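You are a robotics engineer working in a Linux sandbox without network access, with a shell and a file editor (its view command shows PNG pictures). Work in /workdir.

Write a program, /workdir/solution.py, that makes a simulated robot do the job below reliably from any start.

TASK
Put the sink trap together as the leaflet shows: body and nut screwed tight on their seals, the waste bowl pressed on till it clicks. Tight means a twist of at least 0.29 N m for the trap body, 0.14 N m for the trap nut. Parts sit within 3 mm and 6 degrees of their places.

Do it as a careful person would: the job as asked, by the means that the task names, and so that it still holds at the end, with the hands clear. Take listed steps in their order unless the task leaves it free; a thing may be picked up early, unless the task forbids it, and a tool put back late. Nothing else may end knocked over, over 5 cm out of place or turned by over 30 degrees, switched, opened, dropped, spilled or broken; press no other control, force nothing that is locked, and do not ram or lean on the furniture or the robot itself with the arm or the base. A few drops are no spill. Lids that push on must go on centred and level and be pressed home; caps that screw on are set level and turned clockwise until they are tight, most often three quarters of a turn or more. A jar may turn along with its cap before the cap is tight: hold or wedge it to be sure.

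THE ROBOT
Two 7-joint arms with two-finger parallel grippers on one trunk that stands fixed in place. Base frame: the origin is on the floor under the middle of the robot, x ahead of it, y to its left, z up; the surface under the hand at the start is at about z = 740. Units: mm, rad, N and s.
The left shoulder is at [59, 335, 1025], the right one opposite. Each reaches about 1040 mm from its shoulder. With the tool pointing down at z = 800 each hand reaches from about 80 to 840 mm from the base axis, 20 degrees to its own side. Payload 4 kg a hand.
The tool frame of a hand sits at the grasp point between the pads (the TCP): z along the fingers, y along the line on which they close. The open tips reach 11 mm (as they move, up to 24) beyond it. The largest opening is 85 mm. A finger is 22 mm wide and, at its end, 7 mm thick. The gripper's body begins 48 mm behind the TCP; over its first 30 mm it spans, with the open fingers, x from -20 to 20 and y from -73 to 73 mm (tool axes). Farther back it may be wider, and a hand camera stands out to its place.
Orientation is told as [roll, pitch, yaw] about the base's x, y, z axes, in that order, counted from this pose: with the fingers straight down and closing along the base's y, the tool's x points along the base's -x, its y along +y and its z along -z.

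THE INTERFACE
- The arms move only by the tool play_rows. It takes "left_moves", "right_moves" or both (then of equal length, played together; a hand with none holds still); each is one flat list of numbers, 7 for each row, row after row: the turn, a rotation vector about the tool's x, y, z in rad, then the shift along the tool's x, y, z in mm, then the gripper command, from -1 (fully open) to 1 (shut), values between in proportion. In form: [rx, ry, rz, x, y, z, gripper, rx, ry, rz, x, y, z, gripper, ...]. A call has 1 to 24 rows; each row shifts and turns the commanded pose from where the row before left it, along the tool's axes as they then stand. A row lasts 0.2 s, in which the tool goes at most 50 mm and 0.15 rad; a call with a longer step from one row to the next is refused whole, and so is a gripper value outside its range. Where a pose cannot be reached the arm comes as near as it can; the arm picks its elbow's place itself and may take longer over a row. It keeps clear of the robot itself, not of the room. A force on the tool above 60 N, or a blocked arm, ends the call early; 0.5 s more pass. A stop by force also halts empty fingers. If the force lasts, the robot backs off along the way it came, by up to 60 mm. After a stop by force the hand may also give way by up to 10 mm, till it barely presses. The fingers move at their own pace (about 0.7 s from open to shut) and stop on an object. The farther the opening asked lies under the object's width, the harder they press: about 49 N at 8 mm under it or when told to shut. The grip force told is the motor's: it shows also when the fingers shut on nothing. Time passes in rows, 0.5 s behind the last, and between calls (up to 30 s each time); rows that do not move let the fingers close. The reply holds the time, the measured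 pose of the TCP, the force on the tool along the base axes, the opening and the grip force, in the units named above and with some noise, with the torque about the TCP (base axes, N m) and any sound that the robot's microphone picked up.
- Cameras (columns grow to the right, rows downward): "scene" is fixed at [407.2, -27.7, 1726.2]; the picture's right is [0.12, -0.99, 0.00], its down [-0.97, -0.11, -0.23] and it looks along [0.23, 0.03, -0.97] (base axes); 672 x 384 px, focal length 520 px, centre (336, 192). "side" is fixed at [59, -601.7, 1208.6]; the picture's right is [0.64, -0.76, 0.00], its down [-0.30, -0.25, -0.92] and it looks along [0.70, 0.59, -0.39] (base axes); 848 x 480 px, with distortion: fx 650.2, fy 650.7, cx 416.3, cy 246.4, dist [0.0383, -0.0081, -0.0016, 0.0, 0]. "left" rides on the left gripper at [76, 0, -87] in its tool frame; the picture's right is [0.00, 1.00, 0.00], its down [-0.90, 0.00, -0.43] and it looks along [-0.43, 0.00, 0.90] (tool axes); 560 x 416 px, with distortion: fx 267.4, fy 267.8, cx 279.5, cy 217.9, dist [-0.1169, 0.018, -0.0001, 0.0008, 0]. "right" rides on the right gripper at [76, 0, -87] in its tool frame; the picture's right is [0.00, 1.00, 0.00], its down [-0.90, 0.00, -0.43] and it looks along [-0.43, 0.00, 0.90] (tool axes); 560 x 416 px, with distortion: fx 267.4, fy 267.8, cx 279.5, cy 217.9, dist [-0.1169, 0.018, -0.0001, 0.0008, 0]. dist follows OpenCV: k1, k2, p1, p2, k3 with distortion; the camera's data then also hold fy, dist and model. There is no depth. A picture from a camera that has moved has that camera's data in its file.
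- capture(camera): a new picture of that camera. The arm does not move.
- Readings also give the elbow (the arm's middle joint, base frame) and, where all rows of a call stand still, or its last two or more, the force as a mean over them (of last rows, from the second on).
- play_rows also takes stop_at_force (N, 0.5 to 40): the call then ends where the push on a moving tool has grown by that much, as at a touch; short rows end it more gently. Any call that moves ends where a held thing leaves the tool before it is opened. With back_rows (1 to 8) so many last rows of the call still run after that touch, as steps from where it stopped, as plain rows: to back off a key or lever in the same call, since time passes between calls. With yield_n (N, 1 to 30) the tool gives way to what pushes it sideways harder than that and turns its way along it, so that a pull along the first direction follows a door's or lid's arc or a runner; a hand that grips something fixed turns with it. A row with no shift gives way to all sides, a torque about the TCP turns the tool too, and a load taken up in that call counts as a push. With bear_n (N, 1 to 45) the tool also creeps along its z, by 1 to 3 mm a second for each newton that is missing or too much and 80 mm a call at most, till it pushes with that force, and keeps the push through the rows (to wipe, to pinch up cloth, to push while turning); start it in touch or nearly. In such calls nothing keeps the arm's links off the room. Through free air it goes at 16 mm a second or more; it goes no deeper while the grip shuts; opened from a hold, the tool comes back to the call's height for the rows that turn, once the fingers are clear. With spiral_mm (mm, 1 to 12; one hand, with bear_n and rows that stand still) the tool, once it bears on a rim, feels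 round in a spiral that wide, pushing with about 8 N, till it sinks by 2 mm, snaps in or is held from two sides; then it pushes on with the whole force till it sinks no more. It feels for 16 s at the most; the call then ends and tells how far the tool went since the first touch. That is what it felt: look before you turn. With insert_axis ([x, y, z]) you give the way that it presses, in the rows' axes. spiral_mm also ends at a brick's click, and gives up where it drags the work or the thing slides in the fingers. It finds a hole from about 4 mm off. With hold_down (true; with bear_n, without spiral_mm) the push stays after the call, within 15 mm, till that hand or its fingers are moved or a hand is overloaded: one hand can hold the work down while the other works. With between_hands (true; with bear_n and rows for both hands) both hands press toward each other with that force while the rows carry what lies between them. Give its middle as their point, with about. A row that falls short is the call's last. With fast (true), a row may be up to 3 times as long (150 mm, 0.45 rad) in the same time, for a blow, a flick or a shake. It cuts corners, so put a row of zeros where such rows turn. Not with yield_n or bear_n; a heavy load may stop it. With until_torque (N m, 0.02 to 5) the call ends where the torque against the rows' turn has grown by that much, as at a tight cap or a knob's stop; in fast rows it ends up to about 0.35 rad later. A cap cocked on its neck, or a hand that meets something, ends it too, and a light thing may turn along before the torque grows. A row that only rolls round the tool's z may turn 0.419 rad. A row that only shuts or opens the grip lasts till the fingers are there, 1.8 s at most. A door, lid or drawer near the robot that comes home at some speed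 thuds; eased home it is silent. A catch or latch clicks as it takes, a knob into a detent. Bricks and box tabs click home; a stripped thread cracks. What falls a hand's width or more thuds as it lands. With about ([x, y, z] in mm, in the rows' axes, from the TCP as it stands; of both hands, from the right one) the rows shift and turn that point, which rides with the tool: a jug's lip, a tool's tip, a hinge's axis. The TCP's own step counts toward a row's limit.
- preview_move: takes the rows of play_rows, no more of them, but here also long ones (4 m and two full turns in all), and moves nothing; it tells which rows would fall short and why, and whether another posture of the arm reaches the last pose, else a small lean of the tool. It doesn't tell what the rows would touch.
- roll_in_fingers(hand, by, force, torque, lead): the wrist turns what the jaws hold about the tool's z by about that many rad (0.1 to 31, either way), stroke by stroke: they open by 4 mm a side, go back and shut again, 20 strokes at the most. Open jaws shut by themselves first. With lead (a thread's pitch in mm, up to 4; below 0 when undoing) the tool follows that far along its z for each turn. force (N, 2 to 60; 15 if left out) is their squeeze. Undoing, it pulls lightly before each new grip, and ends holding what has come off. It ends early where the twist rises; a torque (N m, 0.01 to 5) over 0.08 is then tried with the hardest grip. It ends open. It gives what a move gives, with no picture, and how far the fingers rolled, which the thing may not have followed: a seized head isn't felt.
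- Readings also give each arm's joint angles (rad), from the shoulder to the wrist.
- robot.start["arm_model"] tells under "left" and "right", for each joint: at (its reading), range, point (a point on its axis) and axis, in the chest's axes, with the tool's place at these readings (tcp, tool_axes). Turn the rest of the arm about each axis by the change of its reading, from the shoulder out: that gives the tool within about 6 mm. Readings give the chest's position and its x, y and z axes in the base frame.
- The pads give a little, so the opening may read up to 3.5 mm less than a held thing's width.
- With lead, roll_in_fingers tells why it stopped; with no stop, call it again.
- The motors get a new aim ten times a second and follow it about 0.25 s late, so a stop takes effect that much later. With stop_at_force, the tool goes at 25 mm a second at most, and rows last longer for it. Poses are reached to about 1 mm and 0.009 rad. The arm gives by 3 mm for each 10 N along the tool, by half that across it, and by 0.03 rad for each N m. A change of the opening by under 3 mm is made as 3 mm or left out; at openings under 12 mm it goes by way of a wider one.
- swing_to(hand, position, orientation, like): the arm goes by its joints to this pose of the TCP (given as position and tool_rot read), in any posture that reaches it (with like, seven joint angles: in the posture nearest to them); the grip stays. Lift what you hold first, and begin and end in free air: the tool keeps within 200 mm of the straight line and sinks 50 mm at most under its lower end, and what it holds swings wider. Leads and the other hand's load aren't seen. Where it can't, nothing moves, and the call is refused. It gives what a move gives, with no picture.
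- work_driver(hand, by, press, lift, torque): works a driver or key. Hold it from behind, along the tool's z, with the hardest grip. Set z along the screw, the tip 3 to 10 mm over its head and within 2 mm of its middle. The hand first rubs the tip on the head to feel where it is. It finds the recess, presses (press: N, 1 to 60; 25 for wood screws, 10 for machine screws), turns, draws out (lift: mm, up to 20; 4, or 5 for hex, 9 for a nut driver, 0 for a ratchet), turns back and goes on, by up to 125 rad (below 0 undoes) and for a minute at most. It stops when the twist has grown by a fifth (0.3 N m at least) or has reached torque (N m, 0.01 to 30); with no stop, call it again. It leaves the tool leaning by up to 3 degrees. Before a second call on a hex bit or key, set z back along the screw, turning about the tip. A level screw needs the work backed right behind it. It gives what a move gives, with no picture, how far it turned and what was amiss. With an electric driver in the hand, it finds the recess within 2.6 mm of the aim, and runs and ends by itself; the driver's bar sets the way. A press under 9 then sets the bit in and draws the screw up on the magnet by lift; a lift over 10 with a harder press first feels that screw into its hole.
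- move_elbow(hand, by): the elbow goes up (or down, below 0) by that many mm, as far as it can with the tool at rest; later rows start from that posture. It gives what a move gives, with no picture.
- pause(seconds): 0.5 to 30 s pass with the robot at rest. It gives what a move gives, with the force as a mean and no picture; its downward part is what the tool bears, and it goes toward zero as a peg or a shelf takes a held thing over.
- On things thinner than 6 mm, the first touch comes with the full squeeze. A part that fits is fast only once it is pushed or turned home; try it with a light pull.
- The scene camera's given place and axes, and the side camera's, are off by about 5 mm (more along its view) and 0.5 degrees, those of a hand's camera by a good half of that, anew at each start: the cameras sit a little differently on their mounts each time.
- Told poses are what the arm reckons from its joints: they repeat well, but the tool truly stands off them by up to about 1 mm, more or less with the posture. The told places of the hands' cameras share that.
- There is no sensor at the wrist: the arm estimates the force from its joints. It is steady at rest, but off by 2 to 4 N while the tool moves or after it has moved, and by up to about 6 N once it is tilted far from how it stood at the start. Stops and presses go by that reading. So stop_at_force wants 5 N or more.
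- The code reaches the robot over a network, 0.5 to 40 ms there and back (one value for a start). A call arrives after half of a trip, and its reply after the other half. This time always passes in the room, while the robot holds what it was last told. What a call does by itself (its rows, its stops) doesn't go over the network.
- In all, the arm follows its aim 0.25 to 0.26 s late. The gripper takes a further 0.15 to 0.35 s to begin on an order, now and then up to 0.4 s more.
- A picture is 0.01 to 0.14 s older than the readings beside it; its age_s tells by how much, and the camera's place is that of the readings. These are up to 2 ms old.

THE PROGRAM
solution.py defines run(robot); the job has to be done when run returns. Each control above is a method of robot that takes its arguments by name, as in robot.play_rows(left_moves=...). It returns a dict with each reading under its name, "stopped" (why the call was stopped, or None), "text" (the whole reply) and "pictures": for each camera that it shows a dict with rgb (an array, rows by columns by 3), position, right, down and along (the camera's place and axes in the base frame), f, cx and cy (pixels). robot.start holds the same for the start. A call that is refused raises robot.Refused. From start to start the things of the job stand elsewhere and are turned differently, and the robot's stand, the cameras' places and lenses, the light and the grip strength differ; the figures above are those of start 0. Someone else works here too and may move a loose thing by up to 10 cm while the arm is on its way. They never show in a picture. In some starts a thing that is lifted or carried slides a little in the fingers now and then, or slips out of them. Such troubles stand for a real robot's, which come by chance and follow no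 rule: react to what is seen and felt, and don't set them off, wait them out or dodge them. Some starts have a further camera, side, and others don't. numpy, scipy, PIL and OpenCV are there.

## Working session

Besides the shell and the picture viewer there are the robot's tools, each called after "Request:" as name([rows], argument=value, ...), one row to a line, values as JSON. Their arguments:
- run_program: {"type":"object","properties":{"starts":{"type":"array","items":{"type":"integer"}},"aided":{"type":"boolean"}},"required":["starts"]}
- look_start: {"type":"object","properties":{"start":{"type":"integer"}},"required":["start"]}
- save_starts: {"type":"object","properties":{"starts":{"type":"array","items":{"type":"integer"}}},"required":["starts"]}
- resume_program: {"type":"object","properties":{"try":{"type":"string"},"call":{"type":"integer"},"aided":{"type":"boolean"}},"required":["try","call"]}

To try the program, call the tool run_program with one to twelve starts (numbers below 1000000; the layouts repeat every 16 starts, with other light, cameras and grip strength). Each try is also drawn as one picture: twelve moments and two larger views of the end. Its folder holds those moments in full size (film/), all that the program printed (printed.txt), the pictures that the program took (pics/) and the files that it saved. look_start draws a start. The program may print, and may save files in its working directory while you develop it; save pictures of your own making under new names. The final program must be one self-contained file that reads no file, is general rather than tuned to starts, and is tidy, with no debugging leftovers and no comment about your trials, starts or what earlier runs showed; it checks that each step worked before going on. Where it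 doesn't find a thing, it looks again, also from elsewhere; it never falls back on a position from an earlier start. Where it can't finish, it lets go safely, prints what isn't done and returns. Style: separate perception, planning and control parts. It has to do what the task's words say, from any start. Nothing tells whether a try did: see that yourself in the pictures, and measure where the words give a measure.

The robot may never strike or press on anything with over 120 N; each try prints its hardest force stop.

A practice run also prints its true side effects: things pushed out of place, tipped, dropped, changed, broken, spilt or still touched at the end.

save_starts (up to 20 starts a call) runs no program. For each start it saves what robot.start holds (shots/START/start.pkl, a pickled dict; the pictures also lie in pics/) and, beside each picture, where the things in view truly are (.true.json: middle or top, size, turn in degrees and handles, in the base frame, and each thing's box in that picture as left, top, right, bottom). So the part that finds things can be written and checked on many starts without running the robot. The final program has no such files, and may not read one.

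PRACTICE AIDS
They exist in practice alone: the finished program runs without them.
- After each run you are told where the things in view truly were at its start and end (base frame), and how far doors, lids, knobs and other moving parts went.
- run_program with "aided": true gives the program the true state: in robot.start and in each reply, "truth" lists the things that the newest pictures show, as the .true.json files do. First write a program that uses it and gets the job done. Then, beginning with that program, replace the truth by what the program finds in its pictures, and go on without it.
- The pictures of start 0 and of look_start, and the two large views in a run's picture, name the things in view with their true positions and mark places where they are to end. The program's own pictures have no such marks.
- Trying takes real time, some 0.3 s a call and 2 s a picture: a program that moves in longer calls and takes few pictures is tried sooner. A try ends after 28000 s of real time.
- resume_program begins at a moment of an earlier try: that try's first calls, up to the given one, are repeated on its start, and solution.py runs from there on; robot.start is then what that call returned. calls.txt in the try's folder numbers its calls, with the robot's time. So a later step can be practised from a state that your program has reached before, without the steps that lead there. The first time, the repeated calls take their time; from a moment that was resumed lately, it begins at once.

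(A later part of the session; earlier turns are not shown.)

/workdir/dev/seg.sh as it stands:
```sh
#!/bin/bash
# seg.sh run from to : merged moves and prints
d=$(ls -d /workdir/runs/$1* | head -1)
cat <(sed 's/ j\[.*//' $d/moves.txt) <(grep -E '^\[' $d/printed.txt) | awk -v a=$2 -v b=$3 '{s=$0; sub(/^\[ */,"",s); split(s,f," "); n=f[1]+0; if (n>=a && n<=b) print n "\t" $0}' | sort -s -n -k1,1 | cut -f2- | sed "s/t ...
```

```bash
cd /workdir; dev/seg.sh 035_start3 64 130; dev/seg.sh 035_start3 288 326
```

```text
[ 64   91.5] play r n18  [449.6, -250.3, 1000.5] [0.0, -0.002, 0.002] F[-0.7, 1.4, 1.0] T0.0 g85.3  
[ 65   96.1] swin r n0  [419.8, -240.1, 979.8] [-0.009, 1.267, -1.578] F[-1.4, 2.0, 1.0] T-0.19 g85.3  
[ 66   98.0] play r n7  [419.2, -118.2, 830.0] [0.014, 1.426, -1.555] F[-0.3, 0.5, 1.5] T-0.09 g85.3  
[ 67   99.1] play l n1  [480.1, 250.0, 999.5] [0.002, 0.004, 0.002] F[-1.0, -1.1, -0.7] T0.04 g68.3  
[ 68  101.6] play l n10  [588.7, 227.4, 890.4] [-0.002, -0.004, 0.002] F[0.4, -0.3, 1.1] T0.17 g68.3  
[ 69  101.6]   find_near 069l 0.0s: seal 0.89 [586.5 227.2 753.2] tilt0.0 err[-0.5  0.2  1.5] tt0
[ 70  102.5] play l n1  [586.9, 227.8, 890.3] [-0.003, -0.004, 0.002] F[0.1, -0.8, -1.0] T0.16 g68.3  
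[ 71  107.2] play l n21 {saf: 10.0} [587.3, 226.8, 789.3] [-0.002, -0.004, 0.0] F[-0.1, -0.3, -0.2] T0.08 g68.3  
[ 72  107.2]   find_near 072l 0.1s: seal 0.78 [586.3 227.1 753.1] tilt0.0 err[-0.7  0.1  1.4] tt0
[ 73  108.0] play l n1  [587.3, 227.2, 790.4] [-0.003, -0.005, 0.002] F[0.0, -0.4, 0.3] T0.08 g68.3  
[ 74  109.7] play l n5 {saf: 7.0} [587.1, 226.9, 765.9] [0.0, 0.005, 0.001] F[-0.5, 0.0, 0.6] T0.1 g68.3  
[ 75  110.4] play l n1  [587.1, 227.1, 766.1] [0.0, 0.003, 0.001] F[-0.5, 0.0, 0.6] T0.1 g68.3  
[ 76  111.4] play l n1  [587.0, 226.9, 766.1] [-0.002, 0.0, 0.007] F[-0.5, 0.3, -0.4] T0.07 g57.5  
[ 77  112.7] play l n4  [587.0, 227.2, 778.0] [-0.002, -0.002, 0.007] F[-0.5, -0.7, -2.3] T-0.04 g57.5  
[ 78  112.7]   d_in_hand 078l 0.1s: seal 0.82 [586.8 227.2 764.1] tilt1.2 err[-0.2  0.2 -0.6] tt0
[ 79  116.1] play l n14  [474.1, 71.2, 778.0] [-0.003, 0.007, -0.002] F[0.2, 0.5, -0.5] T-0.03 g57.5  
[ 80  119.4] play l n14  [419.4, -4.6, 823.7] [-0.004, 0.014, -0.002] F[0.7, 0.5, -1.5] T0.03 g57.5  
[ 82  119.4]   _and_load 081l,082r 0.2s: trap 0.70 [418.7  -0.6 740. ] tilt0.0 err[-0.3  0.4 -0. ] tt0 || seal 0.77 [419.   -4.7 809.4] tilt0.2 err[-0.   0.3 -0.2] tt1
[ 83  120.8] play l n3  [419.0, -0.4, 813.5] [-0.004, 0.014, 0.0] F[-0.9, -1.3, -0.6] T0.04 g57.5  
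[ 85  120.8]   _and_load 084l,085r 0.2s: trap 0.72 [418.7  -0.8 740. ] tilt0.0 err[-0.3  0.2  0. ] tt0 || seal 0.74 [418.8  -0.5 799.7] tilt0.2 err[-0.2 -0.5  0. ] tt1
[ 86  123.8] play l n11 {saf: 7.0} [419.9, -0.8, 799.6] [-0.004, 0.014, 0.0] F[0.7, -0.2, 1.0] T0.02 g57.5  
[ 87  125.0] play l n1  [419.1, -0.5, 798.5] [-0.004, 0.014, 0.0] F[-0.4, 0.0, 0.1] T-0.01 g67.7  
[ 88  126.3] play l n4  [420.0, -1.0, 823.6] [-0.005, 0.012, 0.0] F[-0.6, -1.1, -1.0] T-0.04 g67.7  
[ 90  126.3]   and_rider 089l,090r 0.5s: trap 0.77 [418.2  -0.6 740. ] tilt0.0 err[ 0.2  0.4 -0. ] tt0 || seal 0.70 [418.7  -0.5 790. ] tilt0.0 err[-0.3  0.5 -0.6] tt1
[ 91  127.8] play l n1  [419.7, -0.7, 823.3] [-0.004, 0.014, 0.0] F[-0.6, -1.2, -0.9] T-0.06 g50.7  
[ 92  128.7] play l n2  [418.0, 0.4, 818.9] [-0.002, 0.003, 0.0] F[1.1, 0.5, -0.4] T-0.06 g50.7  
[ 93  129.4] play l n1  [417.8, -0.1, 820.1] [0.0, 0.002, -0.002] F[-0.1, -0.5, 0.0] T-0.04 g50.7  
[ 94  130.2] play l n1  [418.5, -1.5, 819.0] [0.0, 0.002, -0.002] F[-1.1, 0.1, -0.3] T-0.06 g50.7  
[ 95  130.9] play l n1  [417.8, 0.0, 820.3] [0.0, 0.002, -0.002] F[-0.6, -0.1, -1.0] T-0.02 g50.7  
[ 96  131.6] play l n1  [419.0, -0.4, 819.1] [0.0, 0.002, -0.002] F[-0.8, -0.8, -1.1] T0.07 g50.7  
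[ 97  132.5] play l n1  [418.0, -0.8, 820.7] [-0.002, -0.003, 0.007] F[-1.4, -1.4, -1.1] T0.07 g50.7  
[ 98  135.0] play l n10 {saf: 12.0} [419.0, -1.6, 807.6] [-0.003, -0.007, 0.005] F[-0.8, -0.2, 7.1] T0.09 g50.7  
[ 99  138.5] play l n15 {'bear_n': 12.0} [419.1, -1.7, 801.4] [-0.002, -0.007, 0.005] F[-1.6, 1.3, 11.6] T0.08 g51.3  
[100  139.4] play l n2  [418.7, -1.2, 801.6] [-0.002, -0.004, 0.007] F[-0.4, -1.1, 2.4] T0.08 g50.7  
[101  140.6] play l n1  [417.7, -1.1, 800.4] [-0.002, -0.004, 0.007] F[-0.2, -0.2, 0.2] T0.1 g62.9  
[102  141.8] play l n3  [418.2, -1.4, 833.9] [-0.002, -0.005, 0.007] F[-1.5, 0.3, -1.3] T-0.04 g62.9  
[104  141.8]   and_rider 103l,104r 0.3s: trap 0.76 [417.6  -0.1 740. ] tilt0.0 err[-0.4 -0.1 -0. ] tt0 || seal 0.61 [418.5  -0.4 775.7] tilt2.5 err[-0.5  0.6 -0.9] tt0
[105  143.2] paus r n0 {'seconds': 0.5} [419.4, -118.6, 830.4] [0.014, 1.423, -1.555] F[0.2, 0.6, 2.2] T-0.07 g85.3  
[105  143.2] ===== fit_body
[106  144.3] play l n1  [418.1, -1.3, 833.6] [-0.002, -0.004, 0.007] F[-1.5, 0.3, -1.3] T-0.04 g57.5  
[107  148.8] play l n19  [679.9, 321.8, 890.1] [-0.003, -0.002, -0.003] F[-1.2, -0.6, -1.5] T-0.09 g57.5  
[108  148.8]   find_near 108l 0.5s: body 0.72 [678.8 321.  744.2] tilt0.0 sp-90 err[-0.1 -0.5  0.2] tt0
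[109  150.2] play l n1  [679.9, 321.5, 890.3] [-0.003, -0.002, -0.003] F[-1.3, -0.6, -1.5] T-0.07 g57.5  
[110  152.6] play l n9 {saf: 10.0} [679.3, 321.4, 849.4] [0.003, 0.003, -0.002] F[0.2, 1.0, -0.1] T0.06 g57.5  
[111  152.6]   find_near 111l 0.4s: body 0.65 [678.8 321.6 744.1] tilt0.0 sp-90 err[-0.2  0.1  0.1] tt0
[112  153.8] play l n1  [679.4, 321.3, 849.8] [0.003, 0.003, -0.002] F[0.1, 1.1, -0.3] T0.05 g57.5  
[113  155.4] play l n5 {saf: 7.0} [678.9, 322.0, 824.9] [0.003, 0.003, -0.002] F[-0.8, 0.6, 0.3] T0.07 g57.5  
[114  156.1] play l n1  [678.9, 322.1, 826.4] [0.002, -0.002, 0.004] F[-0.5, 0.1, -0.8] T0.04 g58.1  
[115  157.9] play l n1  [678.8, 321.2, 825.3] [0.0, -0.002, 0.002] F[0.3, 0.2, -1.0] T0.07 g38.8  
[116  159.4] play l n5  [679.2, 321.7, 843.6] [0.0, -0.002, 0.002] F[-1.2, -0.6, -2.1] T0.02 g32.3  
[117  159.4]   d_in_hand 117l 0.2s: body 0.67 [678.9 322.1 745.1] tilt0.7 sp-90 err[-0.5  0.5  1.1] tt0
[117  159.4] TROUBLE the trap body is not in the fingers
[118  161.1] play l n1  [679.2, 321.6, 842.7] [0.002, -0.002, 0.002] F[-1.0, -1.1, -0.5] T0.04 g57.5  
[119  162.7] play l n5  [679.1, 321.6, 890.1] [0.002, -0.004, 0.002] F[-0.8, -1.3, -1.8] T0.01 g57.5  
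[120  163.7] paus r n0 {'seconds': 0.5} [419.4, -118.6, 830.4] [0.016, 1.423, -1.555] F[0.3, 0.6, 2.3] T-0.05 g85.3  
[120  163.7] ===== fit_body
[121  164.4] play l n1  [679.1, 321.8, 890.3] [0.002, -0.002, 0.002] F[-0.8, -1.2, -1.7] T0.03 g57.5  
[122  165.1] play l n1  [679.1, 321.8, 890.3] [0.002, -0.002, 0.002] F[-0.8, -1.3, -1.7] T0.01 g57.5  
[123  165.1]   find_near 123l 0.5s: body 0.69 [679.  321.9 743.3] tilt0.0 sp-89 err[ 0.1  0.4 -0.7] tt0
[124  166.4] play l n1  [679.1, 321.8, 890.3] [0.002, -0.002, 0.002] F[-0.7, -1.2, -1.7] T0.01 g57.5  
[125  168.9] play l n9 {saf: 10.0} [678.6, 321.9, 848.1] [-0.003, 0.002, 0.002] F[0.4, -0.2, -0.1] T-0.07 g57.5  
[126  168.9]   find_near 126l 0.4s: body 0.67 [678.7 321.9 744.2] tilt0.0 sp-90 err[-0.3  0.4  0.2] tt0
[127  170.1] play l n1  [678.7, 321.9, 848.4] [-0.003, 0.002, 0.002] F[0.4, -0.3, -0.1] T-0.08 g57.5  
[128  171.7] play l n5 {saf: 7.0} [678.1, 321.5, 824.8] [-0.003, 0.002, 0.002] F[0.4, -0.6, -0.4] T0.11 g57.5  
[129  172.4] play l n1  [678.3, 321.5, 825.3] [-0.003, 0.002, 0.002] F[0.3, -0.6, -0.7] T0.11 g57.5  
[130  174.2] play l n1  [678.4, 321.8, 825.4] [-0.005, 0.002, 0.002] F[0.6, -0.2, 1.9] T0.09 g38.8  
[288  431.7] paus r n0 {'seconds': 0.5} [419.4, -114.4, 830.2] [-0.019, 1.424, -1.585] F[-0.6, 0.2, 1.4] T-0.13 g84.7  
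[288  431.7] ===== fit_pipe_seal
[289  432.8] play r n3  [420.5, -114.7, 860.9] [-0.019, 1.422, -1.586] F[-0.4, 1.4, 0.5] T-0.27 g84.7  
[290  433.6] play l n1  [419.6, 0.9, 940.2] [0.004, 0.004, 0.005] F[-1.5, 0.0, -1.4] T-0.07 g50.3  
[291  437.9] play l n19  [589.6, 322.1, 887.9] [0.002, 0.005, -0.002] F[-1.0, 0.1, -0.6] T0.11 g50.3  
[292  437.9]   find_near 292l 0.1s: seal 0.87 [586.7 323.1 752.6] tilt0.0 err[-0.3  0.1  0.4] tt0
[293  438.8] play l n1  [586.4, 323.0, 888.5] [-0.002, -0.003, 0.007] F[-0.3, -0.8, -1.3] T0.05 g50.3  
[294  443.3] play l n20 {saf: 10.0} [587.3, 323.1, 792.6] [-0.002, -0.003, 0.006] F[-0.3, 1.2, 0.9] T0.04 g50.3  
[295  443.3]   find_near 295l 0.0s: seal 0.81 [586.3 323.1 753. ] tilt0.0 err[-0.7  0.1  0.8] tt0
[296  444.1] play l n1  [587.3, 323.3, 792.9] [-0.002, -0.003, 0.006] F[-0.3, 1.3, 0.8] T0.03 g50.3  
[297  445.6] play l n5 {saf: 7.0} [586.9, 322.6, 769.1] [-0.002, -0.002, -0.002] F[-0.5, -0.4, -0.7] T0.1 g50.3  
[298  446.3] play l n1  [586.9, 322.4, 769.2] [-0.002, -0.002, -0.002] F[-0.6, -0.3, -0.7] T0.1 g50.3  
[299  447.4] play l n1  [586.9, 322.6, 769.2] [-0.002, -0.003, 0.007] F[0.0, -1.0, 0.1] T0.08 g38.8  
[300  448.8] play l n4  [586.4, 322.4, 780.9] [-0.002, -0.003, 0.007] F[-1.3, 0.0, -2.6] T0.03 g38.4  
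[301  448.8]   d_in_hand 301l 0.1s: seal 0.74 [589.  322.3 760.9] tilt4.4 err[ 2.8  0.3 -3.3] tt0
[302  453.8] play l n22  [472.3, 104.4, 785.7] [-0.003, 0.052, 0.003] F[-0.1, 1.7, -2.1] T0.06 g38.4  
[303  458.8] play l n22  [419.7, 1.4, 947.1] [-0.003, 0.071, -0.005] F[-0.4, 1.8, -1.3] T-0.06 g38.4  heard: thud
[305  458.8]   _and_load 304l,305r 0.6s: trap 0.62 [420.6   0.1 740. ] tilt0.0 sp-89 err[ 0.6  0.1 -0. ] tt0 || seal 0.00 [419.7   1.2 913.9] tilt0.4 err[ -37.3 -103.8  173.7] tt0
[305  458.8] TROUBLE the pipe seal is not in the fingers
[306  460.3] play l n1  [419.8, 1.7, 947.5] [-0.014, 0.073, -0.007] F[-1.0, 1.9, -1.5] T-0.03 g49.3  
[307  461.6] play l n4  [419.9, 1.8, 978.0] [-0.014, 0.073, -0.007] F[-0.8, 0.5, -1.9] T-0.09 g49.3  
[308  462.6] paus r n0 {'seconds': 0.5} [420.5, -114.7, 860.9] [-0.019, 1.424, -1.585] F[-0.9, 1.4, 1.1] T-0.31 g84.7  
[308  462.6] ===== fit_pipe_seal
[309  463.4] play l n1  [420.4, 0.9, 977.8] [0.002, 0.005, 0.005] F[-0.9, 0.2, -0.1] T-0.04 g49.3  
[311  463.4]   and_rider 310l,311r 1.0s: trap 0.63 [420.    0.1 739.9] tilt0.0 sp-89 err[-0.   0.1 -0.1] tt0 || seal 0.00 [426.1   2.1 896.2] tilt0.3 err[ -30.9 -102.9  156. ] tt0
[312  465.1] play l n1  [420.0, 0.6, 978.2] [0.002, 0.005, 0.005] F[0.2, 1.0, -0.3] T-0.05 g49.3  
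[313  469.0] play l n13  [599.8, 200.2, 999.0] [0.002, 0.005, 0.005] F[-0.3, -0.3, -2.1] T-0.1 g49.3  
[314  469.0]   search 314l 0.4s: seal 0.68 [458.8 107.5 749.1] tilt0.0 err[1.8 2.5 8.9] tt0
[315  472.4] play l n11  [458.1, 108.1, 888.4] [0.0, 0.0, 0.0] F[-0.9, 0.1, -1.5] T0.0 g49.3  
[316  472.4]   find_near 316l 0.1s: seal 0.66 [455.4 105.1 746.2] tilt0.0 err[-1.6  0.1  6. ] tt0
[317  473.6] play l n3  [456.8, 105.5, 888.8] [0.0, 0.0, 0.199] F[-0.4, 0.9, -1.9] T-0.07 g49.3  
[318  478.1] play l n20 {saf: 10.0} [456.3, 104.8, 790.7] [0.0, 0.0, 0.197] F[-0.4, -0.1, -0.4] T0.0 g49.3  
[319  478.1]   find_near 319l 0.0s: seal 0.69 [456.8 105.  739.9] tilt0.0 err[-0.2 -0.  -0.3] tt0
[320  479.2] play l n2  [457.4, 106.0, 787.2] [0.0, 0.0, 0.197] F[-0.2, -0.5, 0.1] T-0.03 g49.3  
[321  479.9] play l n1  [456.8, 105.0, 788.4] [0.0, 0.0, 0.197] F[-0.2, 0.8, -1.3] T-0.06 g49.3  
[322  481.6] play l n5 {saf: 7.0} [456.5, 105.0, 763.2] [0.0, 0.0, 0.197] F[0.8, 0.8, -0.4] T-0.02 g49.3  
[323  482.3] play l n1  [456.7, 105.0, 763.5] [0.0, 0.0, 0.197] F[0.8, 0.8, -0.4] T-0.03 g49.3  
[324  483.4] play l n1  [456.8, 105.0, 763.6] [0.0, 0.0, 0.206] F[0.7, 1.5, 0.2] T-0.03 g38.8  
[325  484.9] play l n5  [456.7, 104.6, 785.7] [0.0, 0.0, 0.206] F[0.0, -0.4, -1.9] T-0.02 g38.4  
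[326  484.9]   d_in_hand 326l 0.1s: seal 0.34 [453.3 103.5 748.6] tilt0.6 err[-3.8 -1.4  8.4] tt0
[326  484.9] TROUBLE the pipe seal is not in the fingers
```

```bash
cd /workdir; wc -l src/*; cat src/00_head.py src/10_geometry.py src/20_models.py
```

```text
   14 src/00_head.py
  104 src/10_geometry.py
  232 src/20_models.py
  217 src/30_vision.py
  183 src/35_find.py
  187 src/40_control.py
  128 src/50_plan.py
  632 src/60_job.py
 1697 total
"""Assemble the sink trap with two arms.

Sections: geometry, models of the parts and hands, perception, control, planning, the job.
Units are mm, rad, N and N m; poses are in the robot's base frame unless named otherwise.
"""
import copy
import re
from collections import namedtuple
from functools import lru_cache

import cv2
import numpy as np
from scipy.spatial.transform import Rotation


# ======================================================================================
# Geometry
# ======================================================================================

UP = np.array([0.0, 0.0, 1.0])
FINGERS_DOWN = np.diag([-1.0, 1.0, -1.0])


def unit(v):
    v = np.asarray(v, float)
    return v / np.maximum(np.linalg.norm(v, axis=-1, keepdims=True), 1e-9)


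def wrap(angle, period=2 * np.pi):
    """The angle's equivalent that is nearest to zero."""
    return (angle + period / 2) % period - period / 2


def level(heading):
    """The level unit vector with this heading."""
    return np.array([np.cos(heading), np.sin(heading), 0.0])


def heading_of(v):
    return float(np.arctan2(v[1], v[0]))


def turn(rotvec):
    return cv2.Rodrigues(np.asarray(rotvec, float))[0]


def rotvec_of(R):
    return Rotation.from_matrix(R).as_rotvec()


def turn_between(a, b):
    """The smallest turn that takes direction a to direction b."""
    axis = np.cross(a, b)
    if np.linalg.norm(axis) < 1e-9:
        axis = 1e-9 * np.cross(a, [0.6, 0.8, 0.0])
    return turn(unit(axis * 1e9) * np.arctan2(np.linalg.norm(axis), np.dot(a, b)))


class Pose:
    """A place p and an orientation R, whose columns are the frame's axes."""

    def __init__(self, p=(0, 0, 0), R=None):
        self.p = np.array(p, float)
        self.R = np.eye(3) if R is None else np.array(R, float)

    def __matmul__(self, other):
        return Pose(self.p + self.R @ other.p, self.R @ other.R)

    def inverse(self):
        return Pose(-self.R.T @ self.p, self.R.T)

    def to_world(self, points):
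        return np.asarray(points, float) @ self.R.T + self.p

    def to_local(self, points):
        return (np.asarray(points, float) - self.p) @ self.R

    def shifted(self, by):
        return Pose(self.p + by, self.R)

    def raised(self, by):
        return self.shifted(by * UP)

    def at_height(self, z):
        return self.raised(z - self.p[2])

    def advanced(self, by):
        return self.shifted(by * self.axis)

    def turned(self, rotvec, about=None):
        """Turned by a rotation vector in the outer frame's axes, about a point."""
        about = self.p if about is None else about
        R = turn(rotvec)
        return Pose(about + R @ (self.p - about), R @ self.R)

    @property
    def axis(self):
        return self.R[:, 2]

    @property
    def tilt(self):
        return float(np.arccos(np.clip(self.R[2, 2], -1, 1)))


def upright(x, y, z, yaw=0.0):
    return Pose([x, y, z], turn(yaw * UP))


def pointing_down(p, yaw=0.0):
    return Pose(p, turn(yaw * UP) @ FINGERS_DOWN)


def pointing_sideways(p, heading, dip):
    """A tool pose along a heading, dipped below level, with the hand's camera on top."""
    z = np.cos(dip) * level(heading) - np.sin(dip) * UP
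    x = np.sin(dip) * level(heading) + np.cos(dip) * UP
    return Pose(p, np.column_stack([x, np.cross(z, x), z]))


# ======================================================================================
# Models of the parts and the hands
# ======================================================================================

TABLE = 740.0
TRAY_FLOOR = TABLE + 4.0
TRAY_RAILS = TABLE + 12.0

Contour = namedtuple("Contour", "points tangents outward weights")


class Lathe:
    """A solid of revolution about z, given by its anticlockwise (radius, height) outline."""

    SPACING = 3.0
    CELL = 0.25

    def __init__(self, outline, bands=(), creases=True):
        self.outline = np.array(outline, float)
        self.radius, self.height = self.outline.max(axis=0)
        self.bands, self.creases = bands, creases
        sides = unit(np.roll(self.outline, -1, axis=0) - self.outline)
        self.normals = np.column_stack([sides[:, 1], -sides[:, 0]])
        size = np.ceil(self.outline.max(axis=0) / self.CELL).astype(int) + 3
        self.section = np.zeros(size[::-1], np.uint8)
        corners = np.round(self.outline / self.CELL + [0, 1]).astype(np.int32)
        cv2.fillPoly(self.section, [corners], 1)
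        self.section = cv2.erode(self.section, np.ones((5, 5), np.uint8))

    def contains(self, points):
        rows, cols = self.section.shape
        col = np.hypot(points[..., 0], points[..., 1]) / self.CELL + 0.5
        row = points[..., 2] / self.CELL + 1.5
        return self.section[np.clip(row, 0, rows - 1).astype(int), np.minimum(col, cols - 1).astype(int)] > 0

    def _circle(self, r, z):
        angles = np.linspace(0, 2 * np.pi, max(12, int(2 * np.pi * r / self.SPACING)), endpoint=False)
        radial = np.column_stack([np.cos(angles), np.sin(angles), 0 * angles])
        return r * radial + z * UP, radial

    def contour(self, eye):
        """Rims and wall outlines that face the eye, as a list of contours."""
        found = []
        for i, (r, z) in enumerate(self.outline):
            before, after = self.normals[i - 1], self.normals[i]
            bend = before[0] * after[1] - before[1] * after[0]
            if r > 0 and bend > 0.05:
                points, radial = self._circle(r, z)
                fronts = sum(np.sum((n[0] * radial + n[1] * UP) * (eye - points), axis=1) > 0
                             for n in (before, after))
                weights = np.choose(fronts, [0.0, 1.0, 0.4 * (self.creases and bend > 0.8)])
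                corner = before + after
                found.append(Contour(points, np.cross(UP, radial), corner[0] * radial + corner[1] * UP, weights))
            found += self._wall(i, eye)
        for r, z in self.bands:
            points, radial = self._circle(r, z)
            facing = np.sum(radial * unit(eye - points), axis=1) > 0.1
            found.append(Contour(points, np.cross(UP, radial), radial, 0.7 * facing))
        return found

    def _wall(self, i, eye):
        """The two lines along which the eye grazes side i of the outline."""
        a, b, n = self.outline[i], self.outline[(i + 1) % len(self.outline)], self.normals[i]
        if n[0] < 0.3 or a[0] == 0:
            return []
        cosine = (n[0] * a[0] + n[1] * (a[1] - eye[2])) / (n[0] * max(np.hypot(*eye[:2]), 1e-6))
        count = int(np.linalg.norm(b - a) / self.SPACING)
        if abs(cosine) > 0.95 or count == 0:
            return []
        rz = a + np.outer((np.arange(count) + 0.5) / count, b - a)
        lines = []
        for side in (-1, 1):
            radial = level(heading_of(eye) + side * np.arccos(cosine))
            along = unit((b - a)[0] * radial + (b - a)[1] * UP)
            lines.append(Contour(np.outer(rz[:, 0], radial) + np.outer(rz[:, 1], UP), np.tile(along, (count, 1)),
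                                 np.tile(n[0] * radial + n[1] * UP, (count, 1)), np.ones(count)))
        return lines

    def skin(self, spacing):
        """Points spread over the surface."""
        points = []
        for a, b in zip(self.outline, np.roll(self.outline, -1, axis=0)):
            count = max(1, int(np.linalg.norm(b - a) / spacing))
            for share in (np.arange(count) + 0.5) / count:
                r, z = a + share * (b - a)
                if r > 0:
                    points.append(self._circle(r, z)[0][::int(spacing / self.SPACING)])
        return np.concatenate(points)


class Part:
    """A part of the trap. Its frame has the origin in the middle of its foot and z up its axis."""

    def __init__(self, name, tone, main, extras=()):
        self.name, self.tone = name, tone
        self.pieces = [(main, Pose()), *extras]
        self.has_spout = any(pose.tilt > 1 for _, pose in self.pieces)
        self.radius = main.radius
        self.height = max(pose.p[2] + lathe.height for lathe, pose in self.pieces if pose.tilt < 1)
        self.skin = np.concatenate([pose.to_world(lathe.skin(6.0)) for lathe, pose in self.pieces])
        self.middle = self.height / 2 * UP
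        self.reach = np.linalg.norm(self.skin - self.middle, axis=1).max() + 3

    def contains(self, points):
        return np.any([lathe.contains(pose.to_local(points)) for lathe, pose in self.pieces], axis=0)

    def contour(self, eye):
        """The edges that face an eye, both in the part's frame."""
        found = [Contour(pose.to_world(c.points), c.tangents @ pose.R.T, c.outward @ pose.R.T, c.weights)
                 for lathe, pose in self.pieces for c in lathe.contour(pose.to_local(eye))]
        whole = Contour(*map(np.concatenate, zip(*found)))
        return select(whole, whole.weights > 0)


def select(record, keep):
    return type(record)(*(field[keep] for field in record))


CUP = Part("trap cup", "white", Lathe(
    [(0, 0), (28.6, 0), (29.4, 3), (29.4, 31), (28.9, 36.2), (24.4, 36.2), (24.1, 53.7), (20.8, 54), (20.8, 3),
     (0, 3)]))
CUP_SEAL = Part("cup seal", "red", Lathe([(25.3, 0.4), (28.9, 0.3), (29, 4.7), (25.1, 4.4)], creases=False))
BODY = Part("trap body", "white", Lathe(
    [(25, 0), (29.1, 0), (29.3, 15), (26, 15), (26.2, 56.2), (20, 56.2), (19.6, 73.6), (16.6, 73.5), (16.5, 15),
     (25, 15)]),
    extras=[(Lathe([(13, 0), (16, 0), (16, 34), (13, 34)]), Pose([22, 0, 38], turn([0, np.pi / 2, 0])))])
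PIPE = Part("dip pipe", "grey", Lathe([(13, 0), (16, 0), (16, 99.6), (12.9, 99.8)], bands=[(16, 85), (16, 91)]))
PIPE_SEAL = Part("pipe seal", "blue", Lathe([(16.4, 0.5), (19.7, 0.3), (19.8, 5.6), (16.3, 5.4)], creases=False))
NUT = Part("trap nut", "white", Lathe([(21, 0), (25.1, 0), (25.1, 21.1), (16.4, 21.8), (16.6, 19.1), (21, 19.1)]))
BOWL = Part("waste bowl", "black", Lathe(
    [(16.4, 0), (19.4, 0), (19.5, 20), (26, 24.7), (26, 37.2), (28.7, 37.2), (28.8, 41.8), (23, 41.5), (23, 26),
     (13, 19), (13, 16), (16.4, 16)]))
STRAINER = Part("waste strainer", "steel", Lathe(
    [(0, 0), (21, 0), (22, 14.8), (29.4, 14.8), (29.4, 16.3), (21.2, 17), (20, 3), (0, 3)]))
STOPPER = Part("waste stopper", "steel", Lathe(
    [(0, 0), (18.8, 0), (18.4, 9.8), (6.5, 12), (6.8, 29.8), (5.3, 31.8), (0, 31.8)]))
PARTS = [CUP, CUP_SEAL, BODY, PIPE, PIPE_SEAL, NUT, BOWL, STRAINER, STOPPER]
SEALS = (CUP_SEAL, PIPE_SEAL)

# Height of each part's foot above the table in the finished trap.
SEAT = {CUP: 0.0, CUP_SEAL: 36.2, BODY: 41.0, PIPE: 71.0, PIPE_SEAL: 115.0, NUT: 103.2, BOWL: 155.0,
        STRAINER: 183.0, STOPPER: 186.0}


@lru_cache(maxsize=None)
def assembly(parts):
    """The first parts of the trap, put together, as one part."""
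    pieces = [(lathe, pose.raised(SEAT[part])) for part in parts for lathe, pose in part.pieces]
    return Part("trap", "any", pieces[0][0], pieces[1:])


class Placed(namedtuple("Placed", "part pose")):
    """A part at a pose."""

    @property
    def middle(self):
        return self.pose.to_world(self.part.middle)

    @property
    def skin(self):
        return self.pose.to_world(self.part.skin)

    def hides(self, points, eye):
        """Which of the points the part hides from the eye."""
        points, eye = self.pose.to_local(points), self.pose.to_local(eye)
        rays = unit(eye - points)
        nearest = np.sum((self.part.middle - points) * rays, axis=1)
        miss = np.linalg.norm(points + nearest[:, None] * rays - self.part.middle, axis=1)
        near = (miss < self.part.reach) & (nearest > -self.part.reach)
        steps = np.maximum(nearest[near, None] + np.arange(-self.part.reach, self.part.reach, 1.5), 0.0)
        hidden = np.zeros(len(points), bool)
        hidden[near] = self.part.contains(points[near, None] + steps[..., None] * rays[near, None]).any(axis=1)
        return hidden

    def clearance(self, points):
        """The distance from the cylinders round the part's pieces to the nearest of the points."""
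        nearest = 1e9
        for lathe, pose in self.part.pieces:
            local = (self.pose @ pose).to_local(points)
            across = np.maximum(np.hypot(local[:, 0], local[:, 1]) - lathe.radius, 0)
            along = np.maximum(np.abs(local[:, 2] - lathe.height / 2) - lathe.height / 2, 0)
            nearest = np.hypot(across, along).min(initial=nearest)
        return float(nearest)

    def seen_from(self, frame):
        return Placed(self.part, frame.inverse() @ self.pose)

    def carried_by(self, frame):
        return Placed(self.part, frame @ self.pose)


def fingertip_reach(gap):
    """How far the fingertips stand beyond the grasp point at this opening."""
    return np.sqrt(57.5 ** 2 - (37 - (85 - gap) / 2) ** 2) - 33.0


class Gripper(namedtuple("Gripper", "pose gap")):
    """A hand at a pose, as boxes in its tool frame."""

    def boxes(self, with_camera=True):
        inner, tip = self.gap / 2, fingertip_reach(self.gap)
        finger = [((-11, inner, tip - 38), (11, inner + 7.5, tip)),
                  ((-14, inner, tip - 62), (14, inner + 16, tip - 22)),
                  ((-18, inner, tip - 66), (18, inner + 32, tip - 38)),
                  ((-18, min(inner, 22) - 8, -92), (18, 75, min(tip - 52, -38)))]
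        boxes = finger + [((x0, -y1, z0), (x1, -y0, z1)) for (x0, y0, z0), (x1, y1, z1) in finger]
        boxes += [((-22, -40, -105), (22, 40, -52)), ((-58, -40, -330), (40, 40, -82))]
        if with_camera:
            boxes += [((35, -20, -125), (100, 20, -75))]
        return np.array(boxes, float)

    @property
    def skin(self):
        shares = np.array(np.meshgrid(*[np.linspace(0, 1, 4)] * 3)).reshape(3, -1).T
        return self.pose.to_world(np.concatenate([low + shares * (high - low) for low, high in self.boxes()]))

    def hides(self, points, eye, margin=1.0):
        points, eye = self.pose.to_local(points), self.pose.to_local(eye)
        boxes = self.boxes(with_camera=np.linalg.norm(eye - [76, 0, -87]) > 20)
        rays = (eye - points)[:, None] + 1e-9
        a = (boxes[:, 0] - margin - points[:, None]) / rays
        b = (boxes[:, 1] + margin - points[:, None]) / rays
        enter, leave = np.minimum(a, b).max(axis=2), np.maximum(a, b).min(axis=2)
        return ((enter < leave) & (leave > 0) & (enter < 1)).any(axis=1)

    def clearance(self, points):
        """The distance from the hand to the nearest of the points."""
        points, boxes = self.pose.to_local(points)[:, None], self.boxes()
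        outside = np.maximum(np.maximum(boxes[:, 0] - points, points - boxes[:, 1]), 0)
        return float(np.sqrt(np.sum(outside ** 2, axis=2).min(initial=1e9)))
```

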